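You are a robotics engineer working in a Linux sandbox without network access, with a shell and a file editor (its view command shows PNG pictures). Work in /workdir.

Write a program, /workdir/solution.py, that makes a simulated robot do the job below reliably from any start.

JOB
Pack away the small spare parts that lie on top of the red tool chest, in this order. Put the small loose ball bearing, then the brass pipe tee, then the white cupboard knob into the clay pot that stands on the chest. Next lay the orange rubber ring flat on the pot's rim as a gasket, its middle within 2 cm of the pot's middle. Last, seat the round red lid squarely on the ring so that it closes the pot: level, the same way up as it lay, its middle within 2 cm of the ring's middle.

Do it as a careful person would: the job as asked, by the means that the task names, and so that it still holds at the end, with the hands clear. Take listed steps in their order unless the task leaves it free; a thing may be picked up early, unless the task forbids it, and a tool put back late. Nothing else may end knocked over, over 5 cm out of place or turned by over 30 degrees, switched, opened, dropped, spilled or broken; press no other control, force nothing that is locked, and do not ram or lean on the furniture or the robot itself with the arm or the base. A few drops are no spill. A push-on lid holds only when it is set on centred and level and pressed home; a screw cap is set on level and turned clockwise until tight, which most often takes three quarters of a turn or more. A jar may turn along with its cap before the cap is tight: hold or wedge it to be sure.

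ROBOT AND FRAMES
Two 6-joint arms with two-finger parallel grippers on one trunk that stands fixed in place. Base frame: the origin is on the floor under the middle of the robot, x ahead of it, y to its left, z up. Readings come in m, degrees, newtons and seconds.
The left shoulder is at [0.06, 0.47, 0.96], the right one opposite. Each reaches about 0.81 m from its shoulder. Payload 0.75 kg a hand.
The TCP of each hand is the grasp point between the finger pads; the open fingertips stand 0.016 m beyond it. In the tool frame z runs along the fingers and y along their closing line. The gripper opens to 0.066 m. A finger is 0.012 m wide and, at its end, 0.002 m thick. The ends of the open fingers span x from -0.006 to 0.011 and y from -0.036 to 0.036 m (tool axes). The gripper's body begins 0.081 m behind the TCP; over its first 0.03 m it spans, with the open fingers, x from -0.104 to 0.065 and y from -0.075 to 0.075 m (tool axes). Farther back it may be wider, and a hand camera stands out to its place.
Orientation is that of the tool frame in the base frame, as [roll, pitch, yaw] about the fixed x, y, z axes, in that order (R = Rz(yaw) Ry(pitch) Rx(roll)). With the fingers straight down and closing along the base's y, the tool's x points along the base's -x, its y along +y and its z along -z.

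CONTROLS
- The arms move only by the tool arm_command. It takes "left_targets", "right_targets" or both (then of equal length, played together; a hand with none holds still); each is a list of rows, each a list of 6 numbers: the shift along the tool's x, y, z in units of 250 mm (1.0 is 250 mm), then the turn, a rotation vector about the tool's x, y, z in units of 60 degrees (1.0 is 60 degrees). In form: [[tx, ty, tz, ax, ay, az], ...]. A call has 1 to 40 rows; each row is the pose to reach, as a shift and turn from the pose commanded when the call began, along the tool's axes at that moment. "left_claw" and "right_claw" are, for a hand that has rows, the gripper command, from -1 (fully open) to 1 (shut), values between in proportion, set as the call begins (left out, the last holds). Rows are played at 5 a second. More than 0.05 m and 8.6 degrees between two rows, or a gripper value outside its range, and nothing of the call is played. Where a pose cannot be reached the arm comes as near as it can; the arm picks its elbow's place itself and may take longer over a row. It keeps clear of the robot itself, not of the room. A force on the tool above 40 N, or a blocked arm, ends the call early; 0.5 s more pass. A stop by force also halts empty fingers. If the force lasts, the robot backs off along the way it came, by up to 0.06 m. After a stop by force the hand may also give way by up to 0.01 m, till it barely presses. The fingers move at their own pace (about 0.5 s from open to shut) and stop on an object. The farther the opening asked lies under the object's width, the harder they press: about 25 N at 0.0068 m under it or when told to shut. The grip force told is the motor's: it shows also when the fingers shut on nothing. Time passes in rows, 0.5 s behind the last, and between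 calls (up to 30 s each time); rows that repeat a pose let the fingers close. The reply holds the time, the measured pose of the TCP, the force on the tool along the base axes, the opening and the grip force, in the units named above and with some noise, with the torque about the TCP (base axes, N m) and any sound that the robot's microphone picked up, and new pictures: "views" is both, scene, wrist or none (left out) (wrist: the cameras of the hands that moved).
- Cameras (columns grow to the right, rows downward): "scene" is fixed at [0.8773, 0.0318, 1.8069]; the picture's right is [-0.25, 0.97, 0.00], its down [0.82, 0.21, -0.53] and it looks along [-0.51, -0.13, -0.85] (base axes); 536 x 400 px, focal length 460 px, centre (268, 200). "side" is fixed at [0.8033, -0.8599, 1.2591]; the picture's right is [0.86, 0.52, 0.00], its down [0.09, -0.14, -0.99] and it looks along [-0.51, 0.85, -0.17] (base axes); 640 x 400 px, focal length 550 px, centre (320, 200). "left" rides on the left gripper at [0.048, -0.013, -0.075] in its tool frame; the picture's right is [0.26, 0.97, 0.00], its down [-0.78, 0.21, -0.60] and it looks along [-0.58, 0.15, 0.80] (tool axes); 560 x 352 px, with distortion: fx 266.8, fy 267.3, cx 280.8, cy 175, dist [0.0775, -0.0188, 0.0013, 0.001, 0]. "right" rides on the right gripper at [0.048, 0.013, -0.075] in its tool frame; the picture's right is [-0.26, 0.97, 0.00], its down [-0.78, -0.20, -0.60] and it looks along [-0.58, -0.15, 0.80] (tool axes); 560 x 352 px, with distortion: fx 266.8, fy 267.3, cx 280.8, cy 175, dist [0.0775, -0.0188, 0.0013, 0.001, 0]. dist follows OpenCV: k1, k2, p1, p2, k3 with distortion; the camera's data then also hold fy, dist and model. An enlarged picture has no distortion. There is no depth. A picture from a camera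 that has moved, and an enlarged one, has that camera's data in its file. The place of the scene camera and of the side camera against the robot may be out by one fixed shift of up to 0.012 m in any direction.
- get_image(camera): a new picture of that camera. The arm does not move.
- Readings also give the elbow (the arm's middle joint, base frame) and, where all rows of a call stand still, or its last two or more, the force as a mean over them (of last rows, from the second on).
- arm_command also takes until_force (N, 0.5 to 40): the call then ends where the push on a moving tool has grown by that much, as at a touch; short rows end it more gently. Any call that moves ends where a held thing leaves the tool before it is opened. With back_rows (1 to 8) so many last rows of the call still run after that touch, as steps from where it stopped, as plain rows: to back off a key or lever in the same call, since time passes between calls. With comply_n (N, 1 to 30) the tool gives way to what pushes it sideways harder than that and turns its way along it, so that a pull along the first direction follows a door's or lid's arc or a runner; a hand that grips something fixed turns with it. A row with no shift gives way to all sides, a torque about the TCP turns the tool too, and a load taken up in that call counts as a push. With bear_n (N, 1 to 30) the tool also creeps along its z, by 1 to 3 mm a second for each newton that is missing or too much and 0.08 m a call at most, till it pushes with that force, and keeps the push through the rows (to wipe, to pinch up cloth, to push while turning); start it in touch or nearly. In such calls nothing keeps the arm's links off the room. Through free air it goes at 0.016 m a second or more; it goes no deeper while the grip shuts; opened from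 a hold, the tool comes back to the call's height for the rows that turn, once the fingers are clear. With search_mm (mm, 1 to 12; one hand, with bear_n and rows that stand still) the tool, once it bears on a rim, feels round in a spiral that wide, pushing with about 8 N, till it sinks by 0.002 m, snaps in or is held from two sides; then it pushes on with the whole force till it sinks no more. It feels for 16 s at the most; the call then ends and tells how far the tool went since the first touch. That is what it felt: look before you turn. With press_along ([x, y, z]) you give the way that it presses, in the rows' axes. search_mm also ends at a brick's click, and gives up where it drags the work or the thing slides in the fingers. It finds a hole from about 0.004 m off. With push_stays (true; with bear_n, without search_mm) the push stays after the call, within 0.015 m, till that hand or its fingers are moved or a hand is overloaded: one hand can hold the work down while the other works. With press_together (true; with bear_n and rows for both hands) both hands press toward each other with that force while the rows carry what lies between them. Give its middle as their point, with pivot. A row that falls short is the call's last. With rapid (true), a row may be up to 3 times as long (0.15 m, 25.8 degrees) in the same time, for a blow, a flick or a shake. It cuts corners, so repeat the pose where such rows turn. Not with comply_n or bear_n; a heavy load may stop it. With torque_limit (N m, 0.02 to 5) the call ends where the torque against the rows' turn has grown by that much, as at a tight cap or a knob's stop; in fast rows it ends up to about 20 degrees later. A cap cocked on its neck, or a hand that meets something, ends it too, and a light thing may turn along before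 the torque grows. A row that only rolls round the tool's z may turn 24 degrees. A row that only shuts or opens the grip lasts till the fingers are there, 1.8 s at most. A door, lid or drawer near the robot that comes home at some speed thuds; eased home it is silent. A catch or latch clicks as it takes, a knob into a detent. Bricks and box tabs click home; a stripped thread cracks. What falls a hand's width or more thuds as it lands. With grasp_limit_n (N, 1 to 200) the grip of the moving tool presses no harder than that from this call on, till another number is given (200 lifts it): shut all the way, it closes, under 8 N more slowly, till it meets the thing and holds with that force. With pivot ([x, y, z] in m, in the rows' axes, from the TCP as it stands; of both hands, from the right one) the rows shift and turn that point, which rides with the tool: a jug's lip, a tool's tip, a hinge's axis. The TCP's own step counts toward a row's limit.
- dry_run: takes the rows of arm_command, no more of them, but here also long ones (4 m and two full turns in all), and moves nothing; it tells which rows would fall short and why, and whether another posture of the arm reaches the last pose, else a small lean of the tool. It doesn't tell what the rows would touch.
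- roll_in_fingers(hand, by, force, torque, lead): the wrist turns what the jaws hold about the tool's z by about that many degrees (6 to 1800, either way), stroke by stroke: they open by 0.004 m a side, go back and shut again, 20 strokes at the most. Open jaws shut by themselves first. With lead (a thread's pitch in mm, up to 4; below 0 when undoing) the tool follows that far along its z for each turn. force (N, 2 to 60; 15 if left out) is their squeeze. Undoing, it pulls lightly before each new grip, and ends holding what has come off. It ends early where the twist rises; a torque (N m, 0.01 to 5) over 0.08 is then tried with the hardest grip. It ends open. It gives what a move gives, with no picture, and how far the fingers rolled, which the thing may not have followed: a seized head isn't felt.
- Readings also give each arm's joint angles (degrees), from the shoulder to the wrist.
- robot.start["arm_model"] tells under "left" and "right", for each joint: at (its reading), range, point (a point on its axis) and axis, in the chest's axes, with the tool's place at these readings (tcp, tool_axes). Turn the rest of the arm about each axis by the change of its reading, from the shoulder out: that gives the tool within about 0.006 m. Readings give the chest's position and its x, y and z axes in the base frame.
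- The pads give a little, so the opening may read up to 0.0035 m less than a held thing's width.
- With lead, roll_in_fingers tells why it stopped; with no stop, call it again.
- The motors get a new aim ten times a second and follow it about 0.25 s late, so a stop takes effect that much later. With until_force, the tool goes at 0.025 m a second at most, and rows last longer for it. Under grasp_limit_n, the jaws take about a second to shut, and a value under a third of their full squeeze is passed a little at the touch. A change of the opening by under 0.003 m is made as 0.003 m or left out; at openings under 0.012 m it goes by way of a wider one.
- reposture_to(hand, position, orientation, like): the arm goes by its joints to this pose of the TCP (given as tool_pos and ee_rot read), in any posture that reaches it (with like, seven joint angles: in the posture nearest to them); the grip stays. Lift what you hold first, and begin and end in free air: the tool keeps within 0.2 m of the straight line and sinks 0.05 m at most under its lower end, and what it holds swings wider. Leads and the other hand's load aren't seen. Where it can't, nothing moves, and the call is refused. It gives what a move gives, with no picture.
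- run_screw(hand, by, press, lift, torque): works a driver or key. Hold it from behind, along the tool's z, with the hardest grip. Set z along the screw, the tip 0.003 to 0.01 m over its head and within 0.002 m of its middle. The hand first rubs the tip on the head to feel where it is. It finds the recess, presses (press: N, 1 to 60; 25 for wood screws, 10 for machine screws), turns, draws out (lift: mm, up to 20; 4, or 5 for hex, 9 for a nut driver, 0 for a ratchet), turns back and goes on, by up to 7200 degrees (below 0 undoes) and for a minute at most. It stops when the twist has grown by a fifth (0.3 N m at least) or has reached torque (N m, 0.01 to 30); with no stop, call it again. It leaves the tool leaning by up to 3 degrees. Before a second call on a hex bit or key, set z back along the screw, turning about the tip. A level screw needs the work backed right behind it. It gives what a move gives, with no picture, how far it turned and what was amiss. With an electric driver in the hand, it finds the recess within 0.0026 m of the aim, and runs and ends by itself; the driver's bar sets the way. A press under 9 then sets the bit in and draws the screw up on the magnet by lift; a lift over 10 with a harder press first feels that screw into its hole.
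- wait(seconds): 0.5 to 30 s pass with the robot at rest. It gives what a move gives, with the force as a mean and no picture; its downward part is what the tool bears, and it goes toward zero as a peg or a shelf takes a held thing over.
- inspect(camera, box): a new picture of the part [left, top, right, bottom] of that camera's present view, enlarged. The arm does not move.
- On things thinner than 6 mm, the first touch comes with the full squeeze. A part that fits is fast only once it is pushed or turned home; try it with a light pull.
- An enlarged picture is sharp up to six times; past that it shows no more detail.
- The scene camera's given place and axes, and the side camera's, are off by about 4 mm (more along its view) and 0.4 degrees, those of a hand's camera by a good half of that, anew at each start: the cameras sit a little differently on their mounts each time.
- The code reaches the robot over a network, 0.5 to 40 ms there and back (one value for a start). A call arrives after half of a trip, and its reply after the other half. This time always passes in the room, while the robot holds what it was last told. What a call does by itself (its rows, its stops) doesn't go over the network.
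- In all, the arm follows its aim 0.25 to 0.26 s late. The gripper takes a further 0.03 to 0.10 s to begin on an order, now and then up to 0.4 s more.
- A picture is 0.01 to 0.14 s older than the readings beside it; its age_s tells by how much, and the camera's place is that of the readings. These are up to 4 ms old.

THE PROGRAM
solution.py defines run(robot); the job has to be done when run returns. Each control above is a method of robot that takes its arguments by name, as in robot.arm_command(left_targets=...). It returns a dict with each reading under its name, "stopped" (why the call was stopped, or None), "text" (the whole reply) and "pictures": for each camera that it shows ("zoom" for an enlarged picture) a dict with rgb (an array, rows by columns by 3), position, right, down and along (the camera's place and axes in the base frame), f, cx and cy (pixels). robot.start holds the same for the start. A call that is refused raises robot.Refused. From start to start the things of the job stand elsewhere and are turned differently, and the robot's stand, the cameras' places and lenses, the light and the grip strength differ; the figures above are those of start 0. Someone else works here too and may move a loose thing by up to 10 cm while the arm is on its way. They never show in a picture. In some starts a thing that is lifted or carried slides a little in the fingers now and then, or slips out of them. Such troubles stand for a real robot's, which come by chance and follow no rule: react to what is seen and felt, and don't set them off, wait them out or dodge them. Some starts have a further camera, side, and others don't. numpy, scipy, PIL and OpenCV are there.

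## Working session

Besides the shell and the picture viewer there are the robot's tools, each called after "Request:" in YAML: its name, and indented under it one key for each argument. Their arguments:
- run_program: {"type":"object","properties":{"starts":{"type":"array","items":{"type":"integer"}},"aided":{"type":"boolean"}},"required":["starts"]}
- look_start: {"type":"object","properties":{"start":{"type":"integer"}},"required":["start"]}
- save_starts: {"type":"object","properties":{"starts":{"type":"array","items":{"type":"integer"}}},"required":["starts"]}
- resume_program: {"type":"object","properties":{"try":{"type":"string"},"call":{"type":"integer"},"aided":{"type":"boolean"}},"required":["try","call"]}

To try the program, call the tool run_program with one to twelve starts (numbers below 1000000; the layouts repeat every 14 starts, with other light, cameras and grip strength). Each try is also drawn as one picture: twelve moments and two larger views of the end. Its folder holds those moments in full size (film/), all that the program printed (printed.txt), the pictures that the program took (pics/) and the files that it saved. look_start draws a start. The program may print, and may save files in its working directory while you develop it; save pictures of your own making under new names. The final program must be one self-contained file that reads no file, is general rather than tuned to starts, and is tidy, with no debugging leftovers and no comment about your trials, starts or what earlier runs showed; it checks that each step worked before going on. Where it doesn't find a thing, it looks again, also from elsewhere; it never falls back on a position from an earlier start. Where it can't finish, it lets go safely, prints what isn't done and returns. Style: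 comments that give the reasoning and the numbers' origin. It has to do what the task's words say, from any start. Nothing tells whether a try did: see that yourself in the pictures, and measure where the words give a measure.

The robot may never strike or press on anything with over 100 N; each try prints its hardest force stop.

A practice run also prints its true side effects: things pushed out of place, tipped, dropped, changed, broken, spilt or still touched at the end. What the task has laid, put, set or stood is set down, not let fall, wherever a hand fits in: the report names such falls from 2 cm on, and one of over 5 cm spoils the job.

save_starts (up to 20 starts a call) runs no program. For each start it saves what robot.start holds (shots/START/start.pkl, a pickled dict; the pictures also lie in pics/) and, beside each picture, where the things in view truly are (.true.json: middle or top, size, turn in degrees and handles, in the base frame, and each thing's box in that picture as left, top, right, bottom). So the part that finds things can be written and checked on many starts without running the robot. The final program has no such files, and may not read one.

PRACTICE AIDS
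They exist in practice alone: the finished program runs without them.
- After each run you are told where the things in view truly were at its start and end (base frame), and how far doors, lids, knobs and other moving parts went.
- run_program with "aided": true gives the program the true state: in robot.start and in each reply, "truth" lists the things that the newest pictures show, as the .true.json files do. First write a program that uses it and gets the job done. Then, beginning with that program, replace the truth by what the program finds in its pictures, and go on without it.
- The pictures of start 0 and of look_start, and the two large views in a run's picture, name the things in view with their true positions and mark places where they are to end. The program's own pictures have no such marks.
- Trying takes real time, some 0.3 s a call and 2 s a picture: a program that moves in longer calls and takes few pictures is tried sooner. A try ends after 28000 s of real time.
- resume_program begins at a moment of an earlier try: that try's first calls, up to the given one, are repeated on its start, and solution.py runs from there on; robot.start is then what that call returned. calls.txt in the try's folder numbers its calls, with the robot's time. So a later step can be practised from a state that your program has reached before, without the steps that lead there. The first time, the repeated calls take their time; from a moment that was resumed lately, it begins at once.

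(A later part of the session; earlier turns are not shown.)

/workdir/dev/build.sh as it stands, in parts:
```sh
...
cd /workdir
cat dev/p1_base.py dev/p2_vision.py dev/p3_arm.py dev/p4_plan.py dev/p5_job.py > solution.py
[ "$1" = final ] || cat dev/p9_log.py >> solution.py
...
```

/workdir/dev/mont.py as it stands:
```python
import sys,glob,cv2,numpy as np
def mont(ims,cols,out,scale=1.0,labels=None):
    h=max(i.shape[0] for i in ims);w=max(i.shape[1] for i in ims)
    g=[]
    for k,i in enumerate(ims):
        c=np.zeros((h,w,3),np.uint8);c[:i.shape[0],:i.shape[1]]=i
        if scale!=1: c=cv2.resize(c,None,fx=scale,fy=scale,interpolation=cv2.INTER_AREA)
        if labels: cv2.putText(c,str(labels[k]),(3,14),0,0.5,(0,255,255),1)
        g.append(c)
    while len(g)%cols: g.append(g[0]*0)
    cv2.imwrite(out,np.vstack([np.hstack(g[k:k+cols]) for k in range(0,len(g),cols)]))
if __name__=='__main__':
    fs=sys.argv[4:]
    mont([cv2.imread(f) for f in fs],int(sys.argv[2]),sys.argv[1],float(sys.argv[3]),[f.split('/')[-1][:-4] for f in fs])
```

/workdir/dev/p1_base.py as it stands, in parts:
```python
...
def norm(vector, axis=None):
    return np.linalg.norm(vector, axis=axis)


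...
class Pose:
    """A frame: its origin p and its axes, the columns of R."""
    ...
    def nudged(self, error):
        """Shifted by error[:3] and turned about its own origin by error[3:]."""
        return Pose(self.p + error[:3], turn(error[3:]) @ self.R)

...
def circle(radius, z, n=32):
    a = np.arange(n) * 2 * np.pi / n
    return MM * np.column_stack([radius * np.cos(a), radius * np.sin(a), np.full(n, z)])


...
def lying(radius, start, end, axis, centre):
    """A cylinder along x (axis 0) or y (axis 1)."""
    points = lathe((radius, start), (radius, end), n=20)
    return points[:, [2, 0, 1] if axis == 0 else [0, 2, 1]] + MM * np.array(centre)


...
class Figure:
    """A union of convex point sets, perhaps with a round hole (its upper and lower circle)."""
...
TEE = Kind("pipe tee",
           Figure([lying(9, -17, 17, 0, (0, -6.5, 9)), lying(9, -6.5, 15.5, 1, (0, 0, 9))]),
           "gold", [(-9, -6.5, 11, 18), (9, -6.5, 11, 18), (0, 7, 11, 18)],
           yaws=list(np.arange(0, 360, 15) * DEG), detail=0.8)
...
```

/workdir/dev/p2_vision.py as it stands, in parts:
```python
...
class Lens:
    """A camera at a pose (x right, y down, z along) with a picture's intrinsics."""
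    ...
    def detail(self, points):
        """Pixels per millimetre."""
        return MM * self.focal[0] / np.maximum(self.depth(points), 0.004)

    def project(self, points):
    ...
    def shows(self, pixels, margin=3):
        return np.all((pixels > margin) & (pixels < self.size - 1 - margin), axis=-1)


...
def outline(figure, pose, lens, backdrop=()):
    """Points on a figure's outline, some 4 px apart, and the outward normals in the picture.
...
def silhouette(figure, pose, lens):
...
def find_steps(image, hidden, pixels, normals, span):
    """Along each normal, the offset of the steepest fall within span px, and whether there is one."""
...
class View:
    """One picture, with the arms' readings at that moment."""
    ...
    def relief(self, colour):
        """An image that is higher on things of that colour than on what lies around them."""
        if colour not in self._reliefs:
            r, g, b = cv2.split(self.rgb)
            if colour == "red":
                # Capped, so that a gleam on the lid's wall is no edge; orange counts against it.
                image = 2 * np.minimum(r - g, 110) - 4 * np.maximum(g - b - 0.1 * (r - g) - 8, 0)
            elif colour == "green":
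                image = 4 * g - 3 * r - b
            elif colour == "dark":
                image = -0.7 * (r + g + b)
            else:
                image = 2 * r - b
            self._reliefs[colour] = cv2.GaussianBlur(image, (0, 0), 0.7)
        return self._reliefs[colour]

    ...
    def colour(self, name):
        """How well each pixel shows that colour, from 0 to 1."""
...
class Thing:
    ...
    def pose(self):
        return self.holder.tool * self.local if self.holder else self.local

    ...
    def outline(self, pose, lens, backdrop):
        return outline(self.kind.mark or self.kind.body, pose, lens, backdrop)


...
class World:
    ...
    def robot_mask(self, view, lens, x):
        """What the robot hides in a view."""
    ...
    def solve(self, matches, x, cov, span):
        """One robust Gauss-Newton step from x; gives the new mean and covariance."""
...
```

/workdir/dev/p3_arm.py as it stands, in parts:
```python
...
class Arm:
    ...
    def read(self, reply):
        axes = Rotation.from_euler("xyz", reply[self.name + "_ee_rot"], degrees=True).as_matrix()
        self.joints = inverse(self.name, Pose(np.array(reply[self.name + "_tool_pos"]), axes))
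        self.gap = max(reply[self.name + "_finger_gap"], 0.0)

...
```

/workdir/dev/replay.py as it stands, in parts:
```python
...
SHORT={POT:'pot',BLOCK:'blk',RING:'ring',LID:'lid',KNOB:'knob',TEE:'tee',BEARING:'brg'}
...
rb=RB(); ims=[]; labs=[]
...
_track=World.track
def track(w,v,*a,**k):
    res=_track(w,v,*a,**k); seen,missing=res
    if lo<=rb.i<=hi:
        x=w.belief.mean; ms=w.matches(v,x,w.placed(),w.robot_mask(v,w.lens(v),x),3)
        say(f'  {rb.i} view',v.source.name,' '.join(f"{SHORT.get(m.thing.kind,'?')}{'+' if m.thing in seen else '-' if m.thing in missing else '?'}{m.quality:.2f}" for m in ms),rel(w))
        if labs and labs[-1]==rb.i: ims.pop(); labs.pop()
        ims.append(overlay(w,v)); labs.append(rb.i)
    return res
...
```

```bash
cd /workdir; python3 dev/replay.py '008_start6' 26 62 | cut -c1-170 | grep -v "miss (" | head -70
```

```text
ball bearing: the ball bearing is not seen where it was
26 right 6 rows tip (499.9 -69.7 65.4) tilt 15 gap 30.1 F [0.9, 0.6, -8.4] pot(-0.3 1.9) 
27 right 6 rows tip (486.7 -86.6 121.8) tilt 16 gap 30.1 F [7.2, 8.4, -3.1] pot(-13.4 -15.0) 
  27 view right pot+0.99 lid+1.00 
  29 view scene ring+1.00 pot+1.00 lid+1.00 blk+0.83 
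30 right 12 rows tip (458.3 -194.7 122.2) tilt 29 gap 66.1 F [13.1, 9.5, 3.5] knob(28.1 0.7) 
  30 view right tee+0.56 pot+0.71 lid+1.00 
31 right 7 rows tip (484.0 -159.9 49.4) tilt 28 gap 66.1 F [-12.1, -8.4, -0.9] tee(-10.6 -8.6) 
  31 view right tee?0.51 pot+0.69 
pipe tee: the pipe tee is not seen where it was
32 right 4 rows tip (481.0 -159.9 59.5) tilt 28 gap 66.1 F [1.6, 2.6, -8.7] knob(51.3 35.1) 
33 right 6 rows tip (461.1 -185.6 121.6) tilt 28 gap 66.1 F [1.9, 1.0, -8.5] knob(31.4 9.4) 
  34 view scene ring+1.00 pot+1.00 lid+1.00 blk+0.80 
  35 view scene pot+0.94 knob+1.00 blk+0.68 
  35 view scene pot+0.90 tee+0.88 knob+1.00 blk+0.71 
36 right 4 rows tip (455.1 -189.8 121.6) tilt 29 gap 66.1 F [14.9, 9.3, 4.2] knob(25.2 5.1) 
  36 view right tee+0.69 pot+0.70 lid+1.00 
37 right 7 rows tip (480.2 -162.1 48.7) tilt 28 gap 66.1 F [-11.7, -8.9, -0.3] tee(-10.4 -7.6) 
  37 view right tee?0.46 pot+0.77 
pipe tee: the pipe tee is not seen where it was
38 right 4 rows tip (479.1 -162.0 59.2) tilt 27 gap 66.1 F [2.0, 0.3, -8.8] knob(49.2 33.0) 
39 right 6 rows tip (458.2 -187.4 120.3) tilt 28 gap 66.1 F [1.2, 1.5, -8.2] knob(28.3 7.6) 
  40 view scene ring+1.00 pot+1.00 lid+1.00 blk+0.87 
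  41 view scene pot+0.92 knob+1.00 blk+0.68 
  41 view scene pot+0.92 tee+0.80 knob+1.00 blk+0.68 
42 right 4 rows tip (454.2 -188.7 120.8) tilt 28 gap 66.1 F [14.7, 9.3, 3.9] knob(24.3 6.3) 
  42 view right tee+0.67 pot+0.66 lid+1.00 
43 right 7 rows tip (480.9 -160.2 50.1) tilt 28 gap 66.1 F [-8.8, -5.9, 1.0] tee(-9.8 -5.9) 
  43 view right tee?0.51 pot+0.69 
pipe tee: the pipe tee is not seen where it was
44 right 4 rows tip (479.4 -161.2 60.4) tilt 27 gap 66.1 F [1.4, 1.8, -8.9] knob(49.6 33.8) 
45 right 6 rows tip (458.6 -186.5 120.4) tilt 27 gap 66.1 F [1.2, 0.9, -8.4] knob(28.8 8.5) 
  46 view scene ring+1.00 pot+1.00 lid+1.00 blk+0.85 
  47 view scene pot+0.93 knob+1.00 blk+0.68 
  47 view scene pot+0.91 tee+0.82 knob+1.00 blk+0.65 
48 right 4 rows tip (454.5 -189.5 121.3) tilt 29 gap 66.1 F [15.1, 9.1, 4.1] knob(24.7 5.5) 
  48 view right tee+0.67 pot+0.73 lid+1.00 
49 right 7 rows tip (480.3 -161.2 48.9) tilt 28 gap 66.1 F [-11.5, -8.3, -0.6] tee(-10.3 -6.9) 
  49 view right tee?0.39 pot+0.73 
pipe tee: the pipe tee is not seen where it was
50 right 4 rows tip (479.1 -162.5 59.0) tilt 27 gap 66.1 F [1.7, 1.3, -8.3] knob(49.4 32.5) 
51 right 6 rows tip (457.3 -185.2 120.9) tilt 27 gap 66.1 F [2.4, 1.9, -7.6] knob(27.5 9.7) 
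  52 view scene ring+1.00 pot+1.00 lid+1.00 blk+0.83 
  53 view scene pot+0.92 knob+1.00 blk+0.65 
  53 view scene pot+0.92 tee+0.86 knob+1.00 blk+0.68 
54 right 4 rows tip (454.3 -189.2 121.4) tilt 28 gap 66.1 F [14.1, 10.1, 4.3] knob(24.6 5.9) 
  54 view right tee+0.69 pot+0.68 lid+1.00 
55 right 7 rows tip (480.1 -163.4 50.7) tilt 28 gap 66.1 F [-11.8, -9.2, 0.0] tee(-10.3 -9.0) 
  55 view right tee?0.41 pot+0.74 
pipe tee: the pipe tee is not seen where it was
56 right 4 rows tip (479.7 -163.4 59.6) tilt 28 gap 66.1 F [1.7, -0.3, -8.5] knob(50.0 31.7) 
57 right 6 rows tip (458.1 -187.0 121.3) tilt 28 gap 66.1 F [2.2, 2.0, -8.9] knob(28.4 8.0) 
  58 view scene ring+1.00 pot+1.00 lid+1.00 blk+0.78 
  59 view scene pot+0.93 knob+1.00 blk+0.65 
  59 view scene pot+0.90 tee+0.79 knob+1.00 blk+0.68 
60 right 4 rows tip (453.4 -189.5 121.6) tilt 28 gap 66.1 F [15.0, 9.2, 3.8] knob(23.7 5.5) 
  60 view right tee+0.69 pot+0.74 lid?1.00 
61 right 7 rows tip (479.7 -162.3 50.5) tilt 28 gap 66.1 F [-10.6, -8.8, 0.2] tee(-10.7 -7.8) 
  61 view right tee?0.45 pot+0.73 
pipe tee: the pipe tee is not seen where it was
62 right 4 rows tip (479.4 -162.7 61.0) tilt 28 gap 66.1 F [0.7, -0.4, -9.5] knob(49.7 32.3) 
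```

View /tmp/a.png

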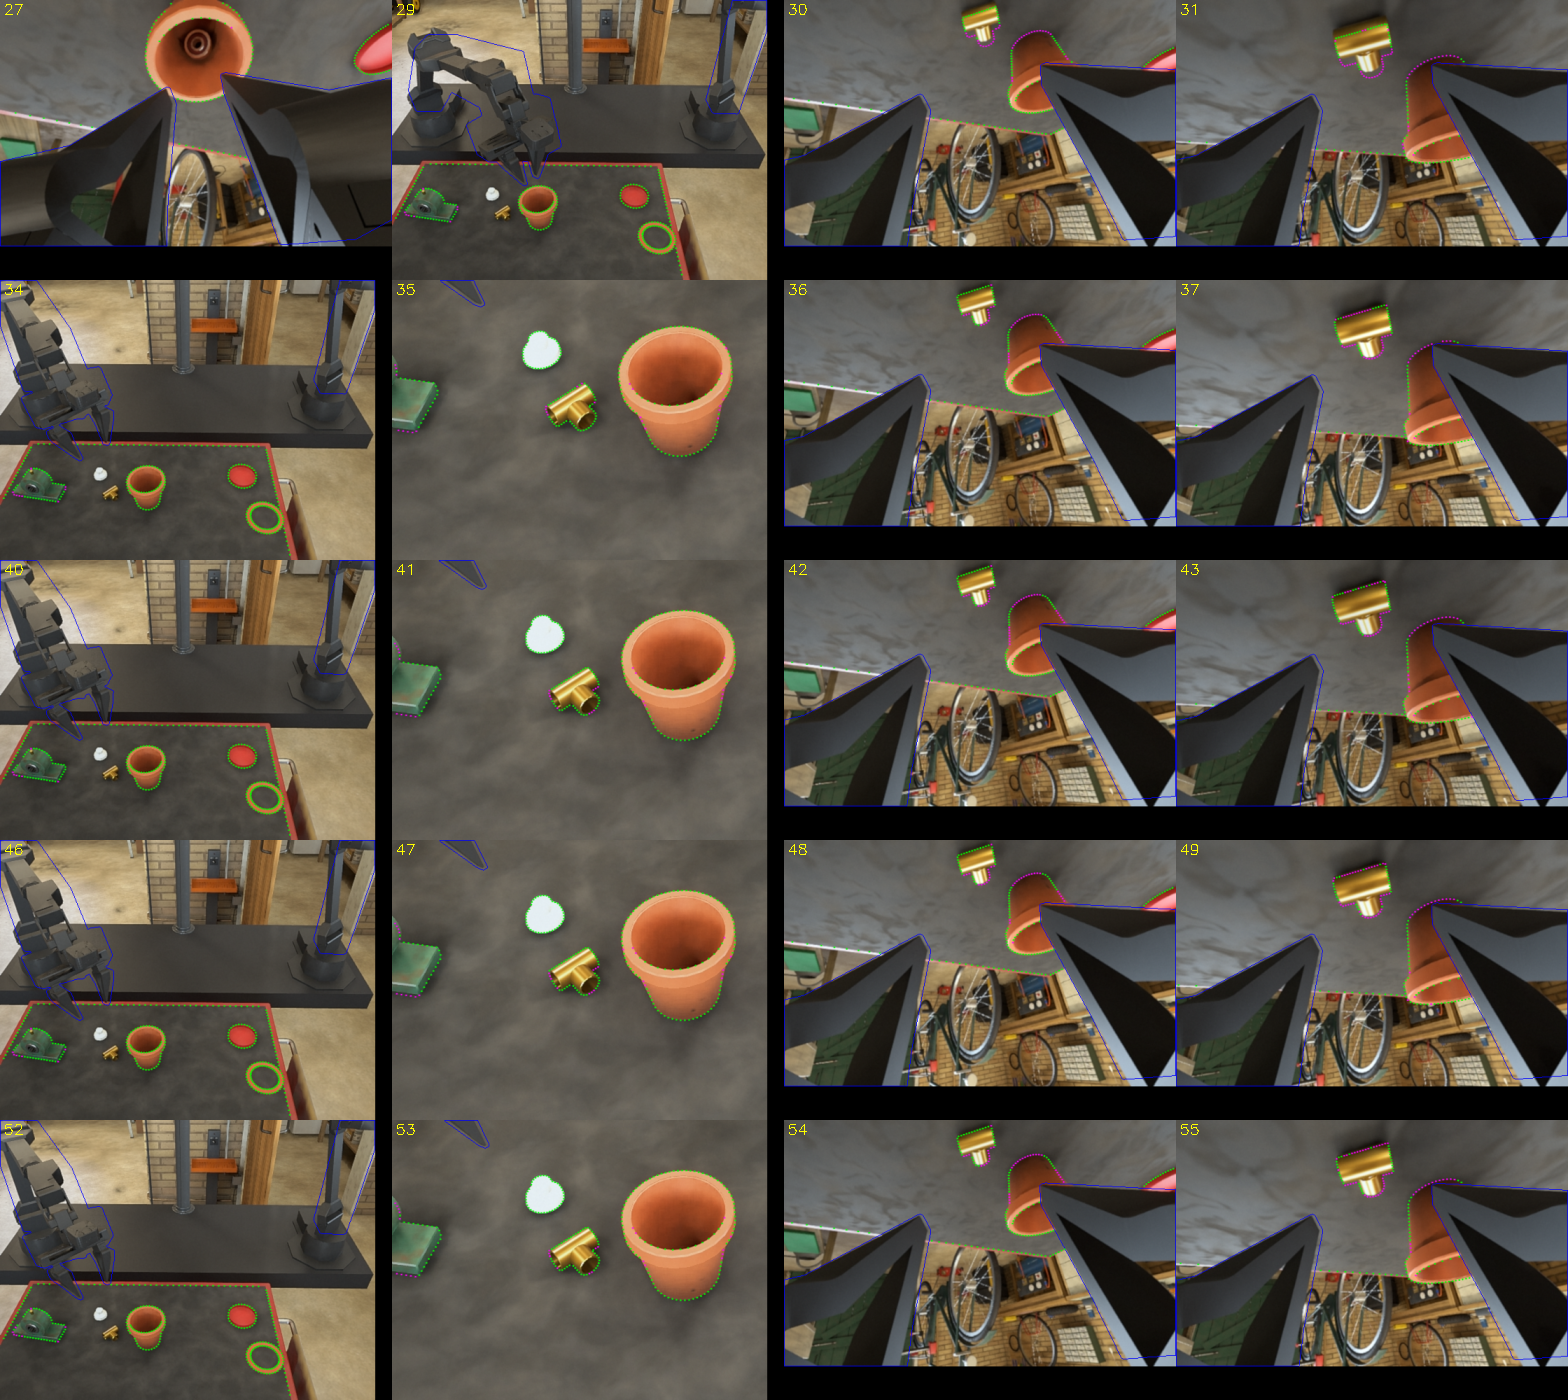

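```bash
cd /workdir; python3 - <<'E'
import sys; sys.path.insert(0,'dev'); from sub import sub
sub('replay.py','''def track(w,v,*a,**k):
''','''CASES=[]
def track(w,v,*a,**k):
    if '-dump' in flags:
        import copy
        arms=[(x,x.robot) for x in w.arms]
        for x,_ in arms: x.robot=None
        v._reliefs={}; v._colours={}; rgb=v.rgb; v.rgb=None
        CASES.append((D,rb.i,copy.deepcopy((w,v),{id(k):k for k in SHORT}),rb.r.get('truth'))); v.rgb=rgb
        for x,r in arms: x.robot=r
''')
E
cat > /tmp/t.py <<'E'
import sys,subprocess
sys.path.insert(0,'dev')
import numpy as np,cv2
from mont import mont
rows=[]
for run in ('008_start1','008_start2','008_start3','008_start6','008_start7','008_start8'):
    sys.argv=['r',run,'-q','-dump']; g={}
    import io,contextlib
    with contextlib.redirect_stdout(io.StringIO()):
        try: exec(open('dev/replay.py').read(),g)
        except Exception as e: pass
    got=[];last=None
    for D,i,(w,v),T in g['CASES']:
        t=w.things[g['TEE']]
        if t.rest is None or t.holder or v.source.name=='scene': continue
        lens=w.lens(v); u=lens.project(t.pose.p+[0,0,.009]); d=lens.detail(t.pose.p)
        if d>1.8 and lens.shows(u,20) and abs(u[0]-300)<80: got.append((v.picture['rgb'],u,d))
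    for rgb,u,d in got[:1]+got[-1:]:
        h=int(30*d); c=cv2.getRectSubPix(rgb,(2*h,2*h),tuple(map(float,u))); f=c.astype(np.float32); r,gg,b=cv2.split(f)
        fs=[2*r-b,4*(gg-b)+60,400*(gg-b)/(gg+20)+60, 3*np.minimum(np.maximum(250*(gg-b)/(gg+20),r-130),90)]
        rows+= [cv2.resize(c[...,::-1],(200,200),interpolation=1)]+[cv2.resize(cv2.cvtColor(np.uint8(np.clip(x*.7,0,255)),8),(200,200)) for x in fs[:1]+fs[2:]]
mont(rows,8,'/tmp/a.png')
E
python3 /tmp/t.py
```

```text
(no output)
```

View /tmp/a.png

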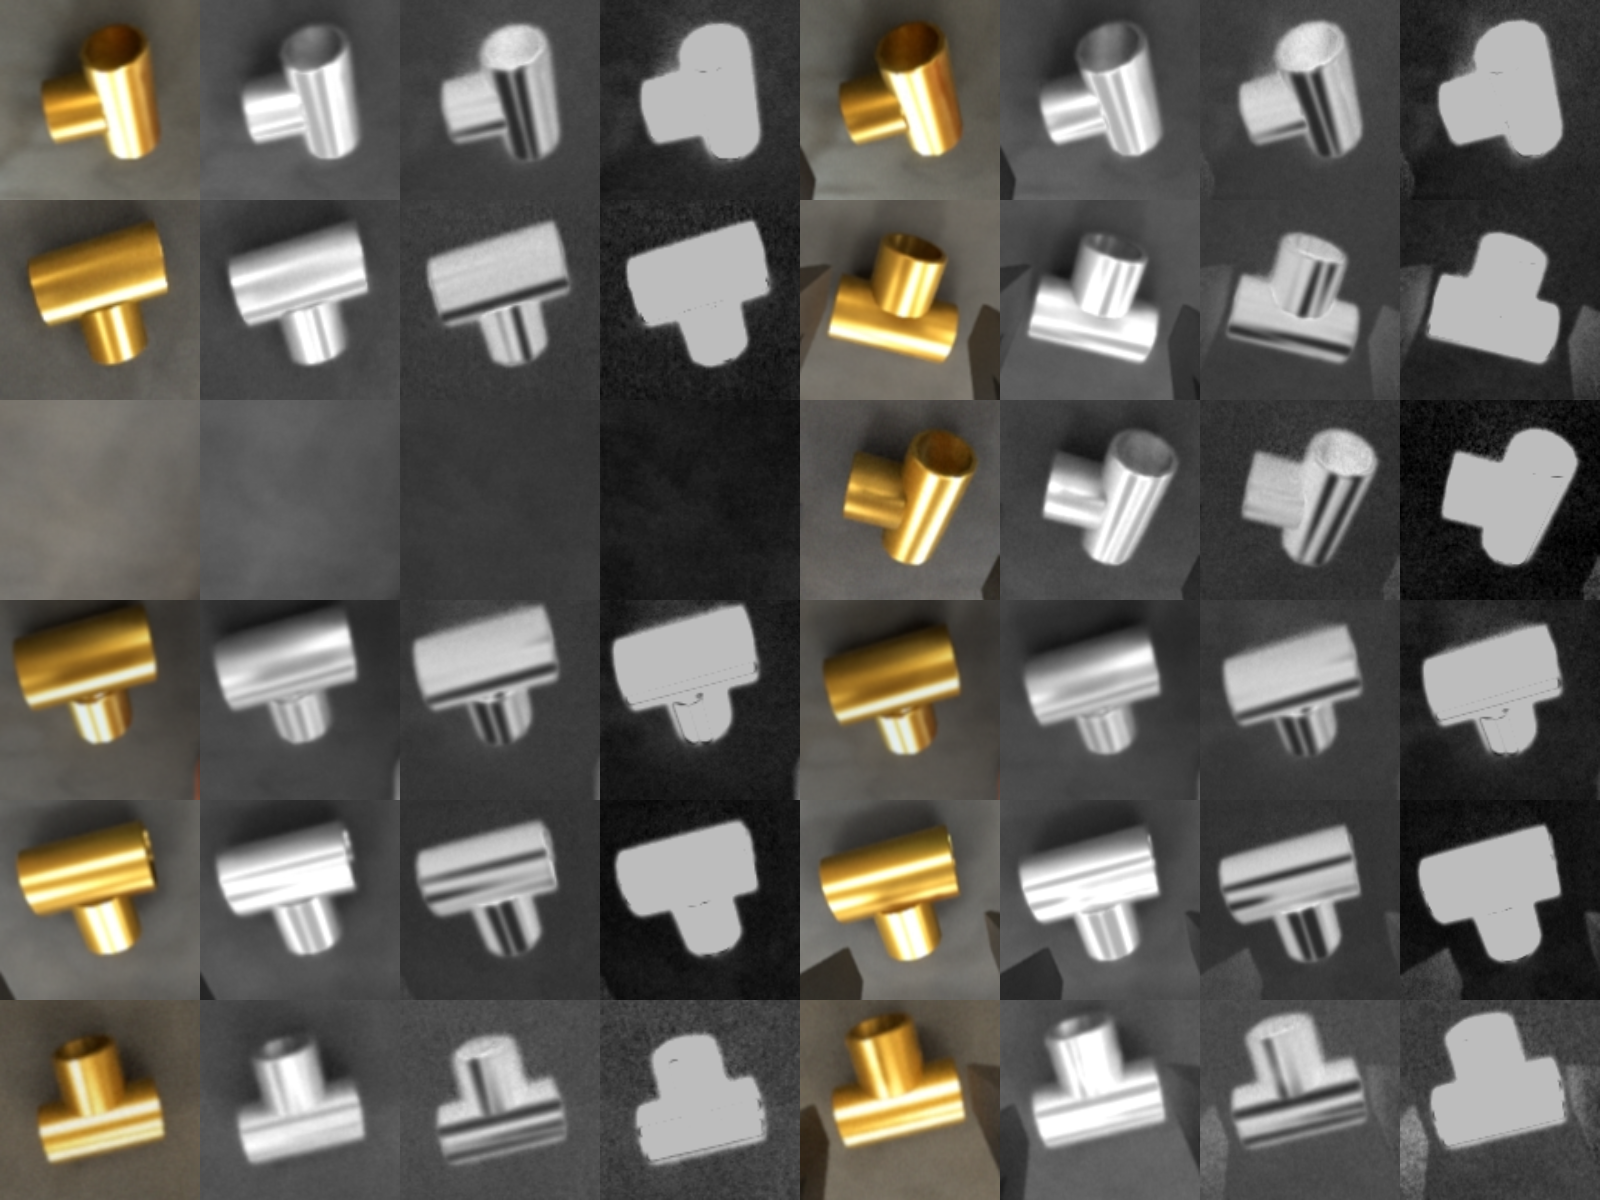

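```bash
cd /workdir; cat > dev/cases.py <<'E'
"""cases.py out.pkl RUN...: the tracked views of these tries, as plain data"""
import sys,io,contextlib,pickle,glob
out=[]; dest=sys.argv[1]
for run in [d.split('/')[-1] for p in sys.argv[2:] for d in sorted(glob.glob('runs/'+p))]:
    sys.argv=['r',run,'-q','-dump']; g={}
    with contextlib.redirect_stdout(io.StringIO()):
        try: exec(open('dev/replay.py').read(),g)
        except Exception as e: pass
    for D,i,(w,v),T in g['CASES']:
        lens=w.lens(v)
        out.append(dict(run=run,i=i,src=v.source.name,pic=v.picture,cam=(lens.pose.p,lens.pose.R),hid=w.robot_mask(v,lens,w.belief.mean),truth=T,mat=(w.mat.p,w.mat.R),
            things={g['SHORT'][k]:(t.pose.p,t.pose.R,t.holder is not None) for k,t in w.things.items() if t.rest is not None}))
pickle.dump(out,open(dest,'wb')); print(len(out))
E
python3 dev/cases.py /tmp/cases.pkl '008*'
python3 - <<'E'
import sys; sys.path.insert(0,'dev'); from sub import sub
sub('p2_vision.py','''            elif colour == "green":
''','''            elif colour == "gold":
                # Brass is either deep yellow or gleams white; the cap hides its stripes.
                image = 2.5 * np.minimum(np.maximum(250 * (g - b) / (g + 20), r - 130), 100)
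            elif colour == "green":
''')
E
cat > /tmp/f.py <<'E'
import sys; sys.path.insert(0,'dev')
from testdet import *
from scipy.optimize import least_squares
C=[]
for c in pickle.load(open('/tmp/cases.pkl','rb')):
    if 'tee' not in c['things'] or c['things']['tee'][2]: continue
    lens=Lens(Pose(*c['cam']),c['pic']); p,R,_=c['things']['tee']
    if lens.detail(p)<1.5 or not lens.shows(lens.project(p),30): continue
    if any(o['run']==c['run'] and norm(o['cam'][0]-c['cam'][0])<.01 and o['pic']['f']==c['pic']['f'] for o in C): continue
    v=View(c['pic'],None,[]); c.update(lens=lens,v=v,pose=Pose(p,R))
    if v.colour('gold')[silhouette(TEE.body,c['pose'],lens)>0].mean()>.35: C.append(c)
print(len(C))
def fig(s):
    r1,L,r2,e=s
    return Figure([lying(r1,-L,L,0,(0,-6.5,r1)),lying(r2,-6.5,e,1,(0,0,r1))])
def score(s,draw=False):
    F=fig(s); Q=[]; ims=[]
    for c in C:
        lens=c['lens']; pose=c['pose']; bl=0
        for span in (12,8,5,4,3):
            P,N=outline(F,pose,lens); U=lens.project(P)+bl*N
            d,f=find_steps(c['v'].relief('gold'),c['hid'],U,N,span)
            S=np.sum((lens.project(P+1e-4*np.eye(3)[:,None])-lens.project(P))*N,2).T/1e-4
            J=np.column_stack([S[:,:2],np.cross(P-pose.p,S)[:,2],np.ones(len(P))]); w=f/(1+(d/(span/2))**2)
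            x=np.linalg.solve((J.T*w)@J+np.diag([1,1,1,10]),J.T@(w*d)-[0,0,0,10*bl]); pose=pose.nudged(np.array([x[0],x[1],0,0,0,x[2]])); bl+=x[3]
        sg=np.hypot(1.2,.8*lens.detail(P)); Q.append([np.mean(f&(abs(d)<.8*sg)),np.mean(f/(1+(2*d/sg)**2)),bl])
        if draw:
            im=c['pic']['rgb'][...,::-1].copy(); u=lens.project(pose.p+[0,0,.009]); h=int(30*lens.detail(pose.p)); k=200/(2*h)
            im=cv2.resize(cv2.getRectSubPix(im,(2*h,2*h),tuple(map(float,u))),(200,200))
            for a,b in zip(U,f&(abs(d)<.8*sg)): cv2.circle(im,tuple(np.int32(((a-u+h)*k)*16)),16,(0,255,0) if b else (255,0,255),-1,cv2.LINE_AA,4)
            ims.append(im)
    if draw: mont(ims[:40],8,'/tmp/a.png'); print(np.round(np.array(Q)[:,0],2))
    return np.mean(Q,0)
s=np.array([9,17,9,15.5]); best=score(s); print(best)
for step in (1,.5,.25):
    for _ in range(2):
      for i in range(4):
        for sg in (-1,1):
            t=s.copy(); t[i]+=sg*step; q=score(t)
            if q[1]>best[1]: s,best=t,q
print(s,score(s,True))
E
python3 /tmp/f.py
```

```text
480
37
[ 0.90422017  0.77202595 -0.00723244]
[0.8  0.81 0.8  1.   1.   1.   0.77 0.98 0.99 1.   0.87 1.   1.   0.97
 0.86 1.   1.   1.   1.   0.87 1.   1.   0.97 0.97 1.   1.   0.99 0.96
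 0.43 0.98 0.96 0.97 1.   0.47 0.53 0.93 0.97]
[ 9.   17.    9.   15.25] [0.91471866 0.77591917 0.03968526]
```

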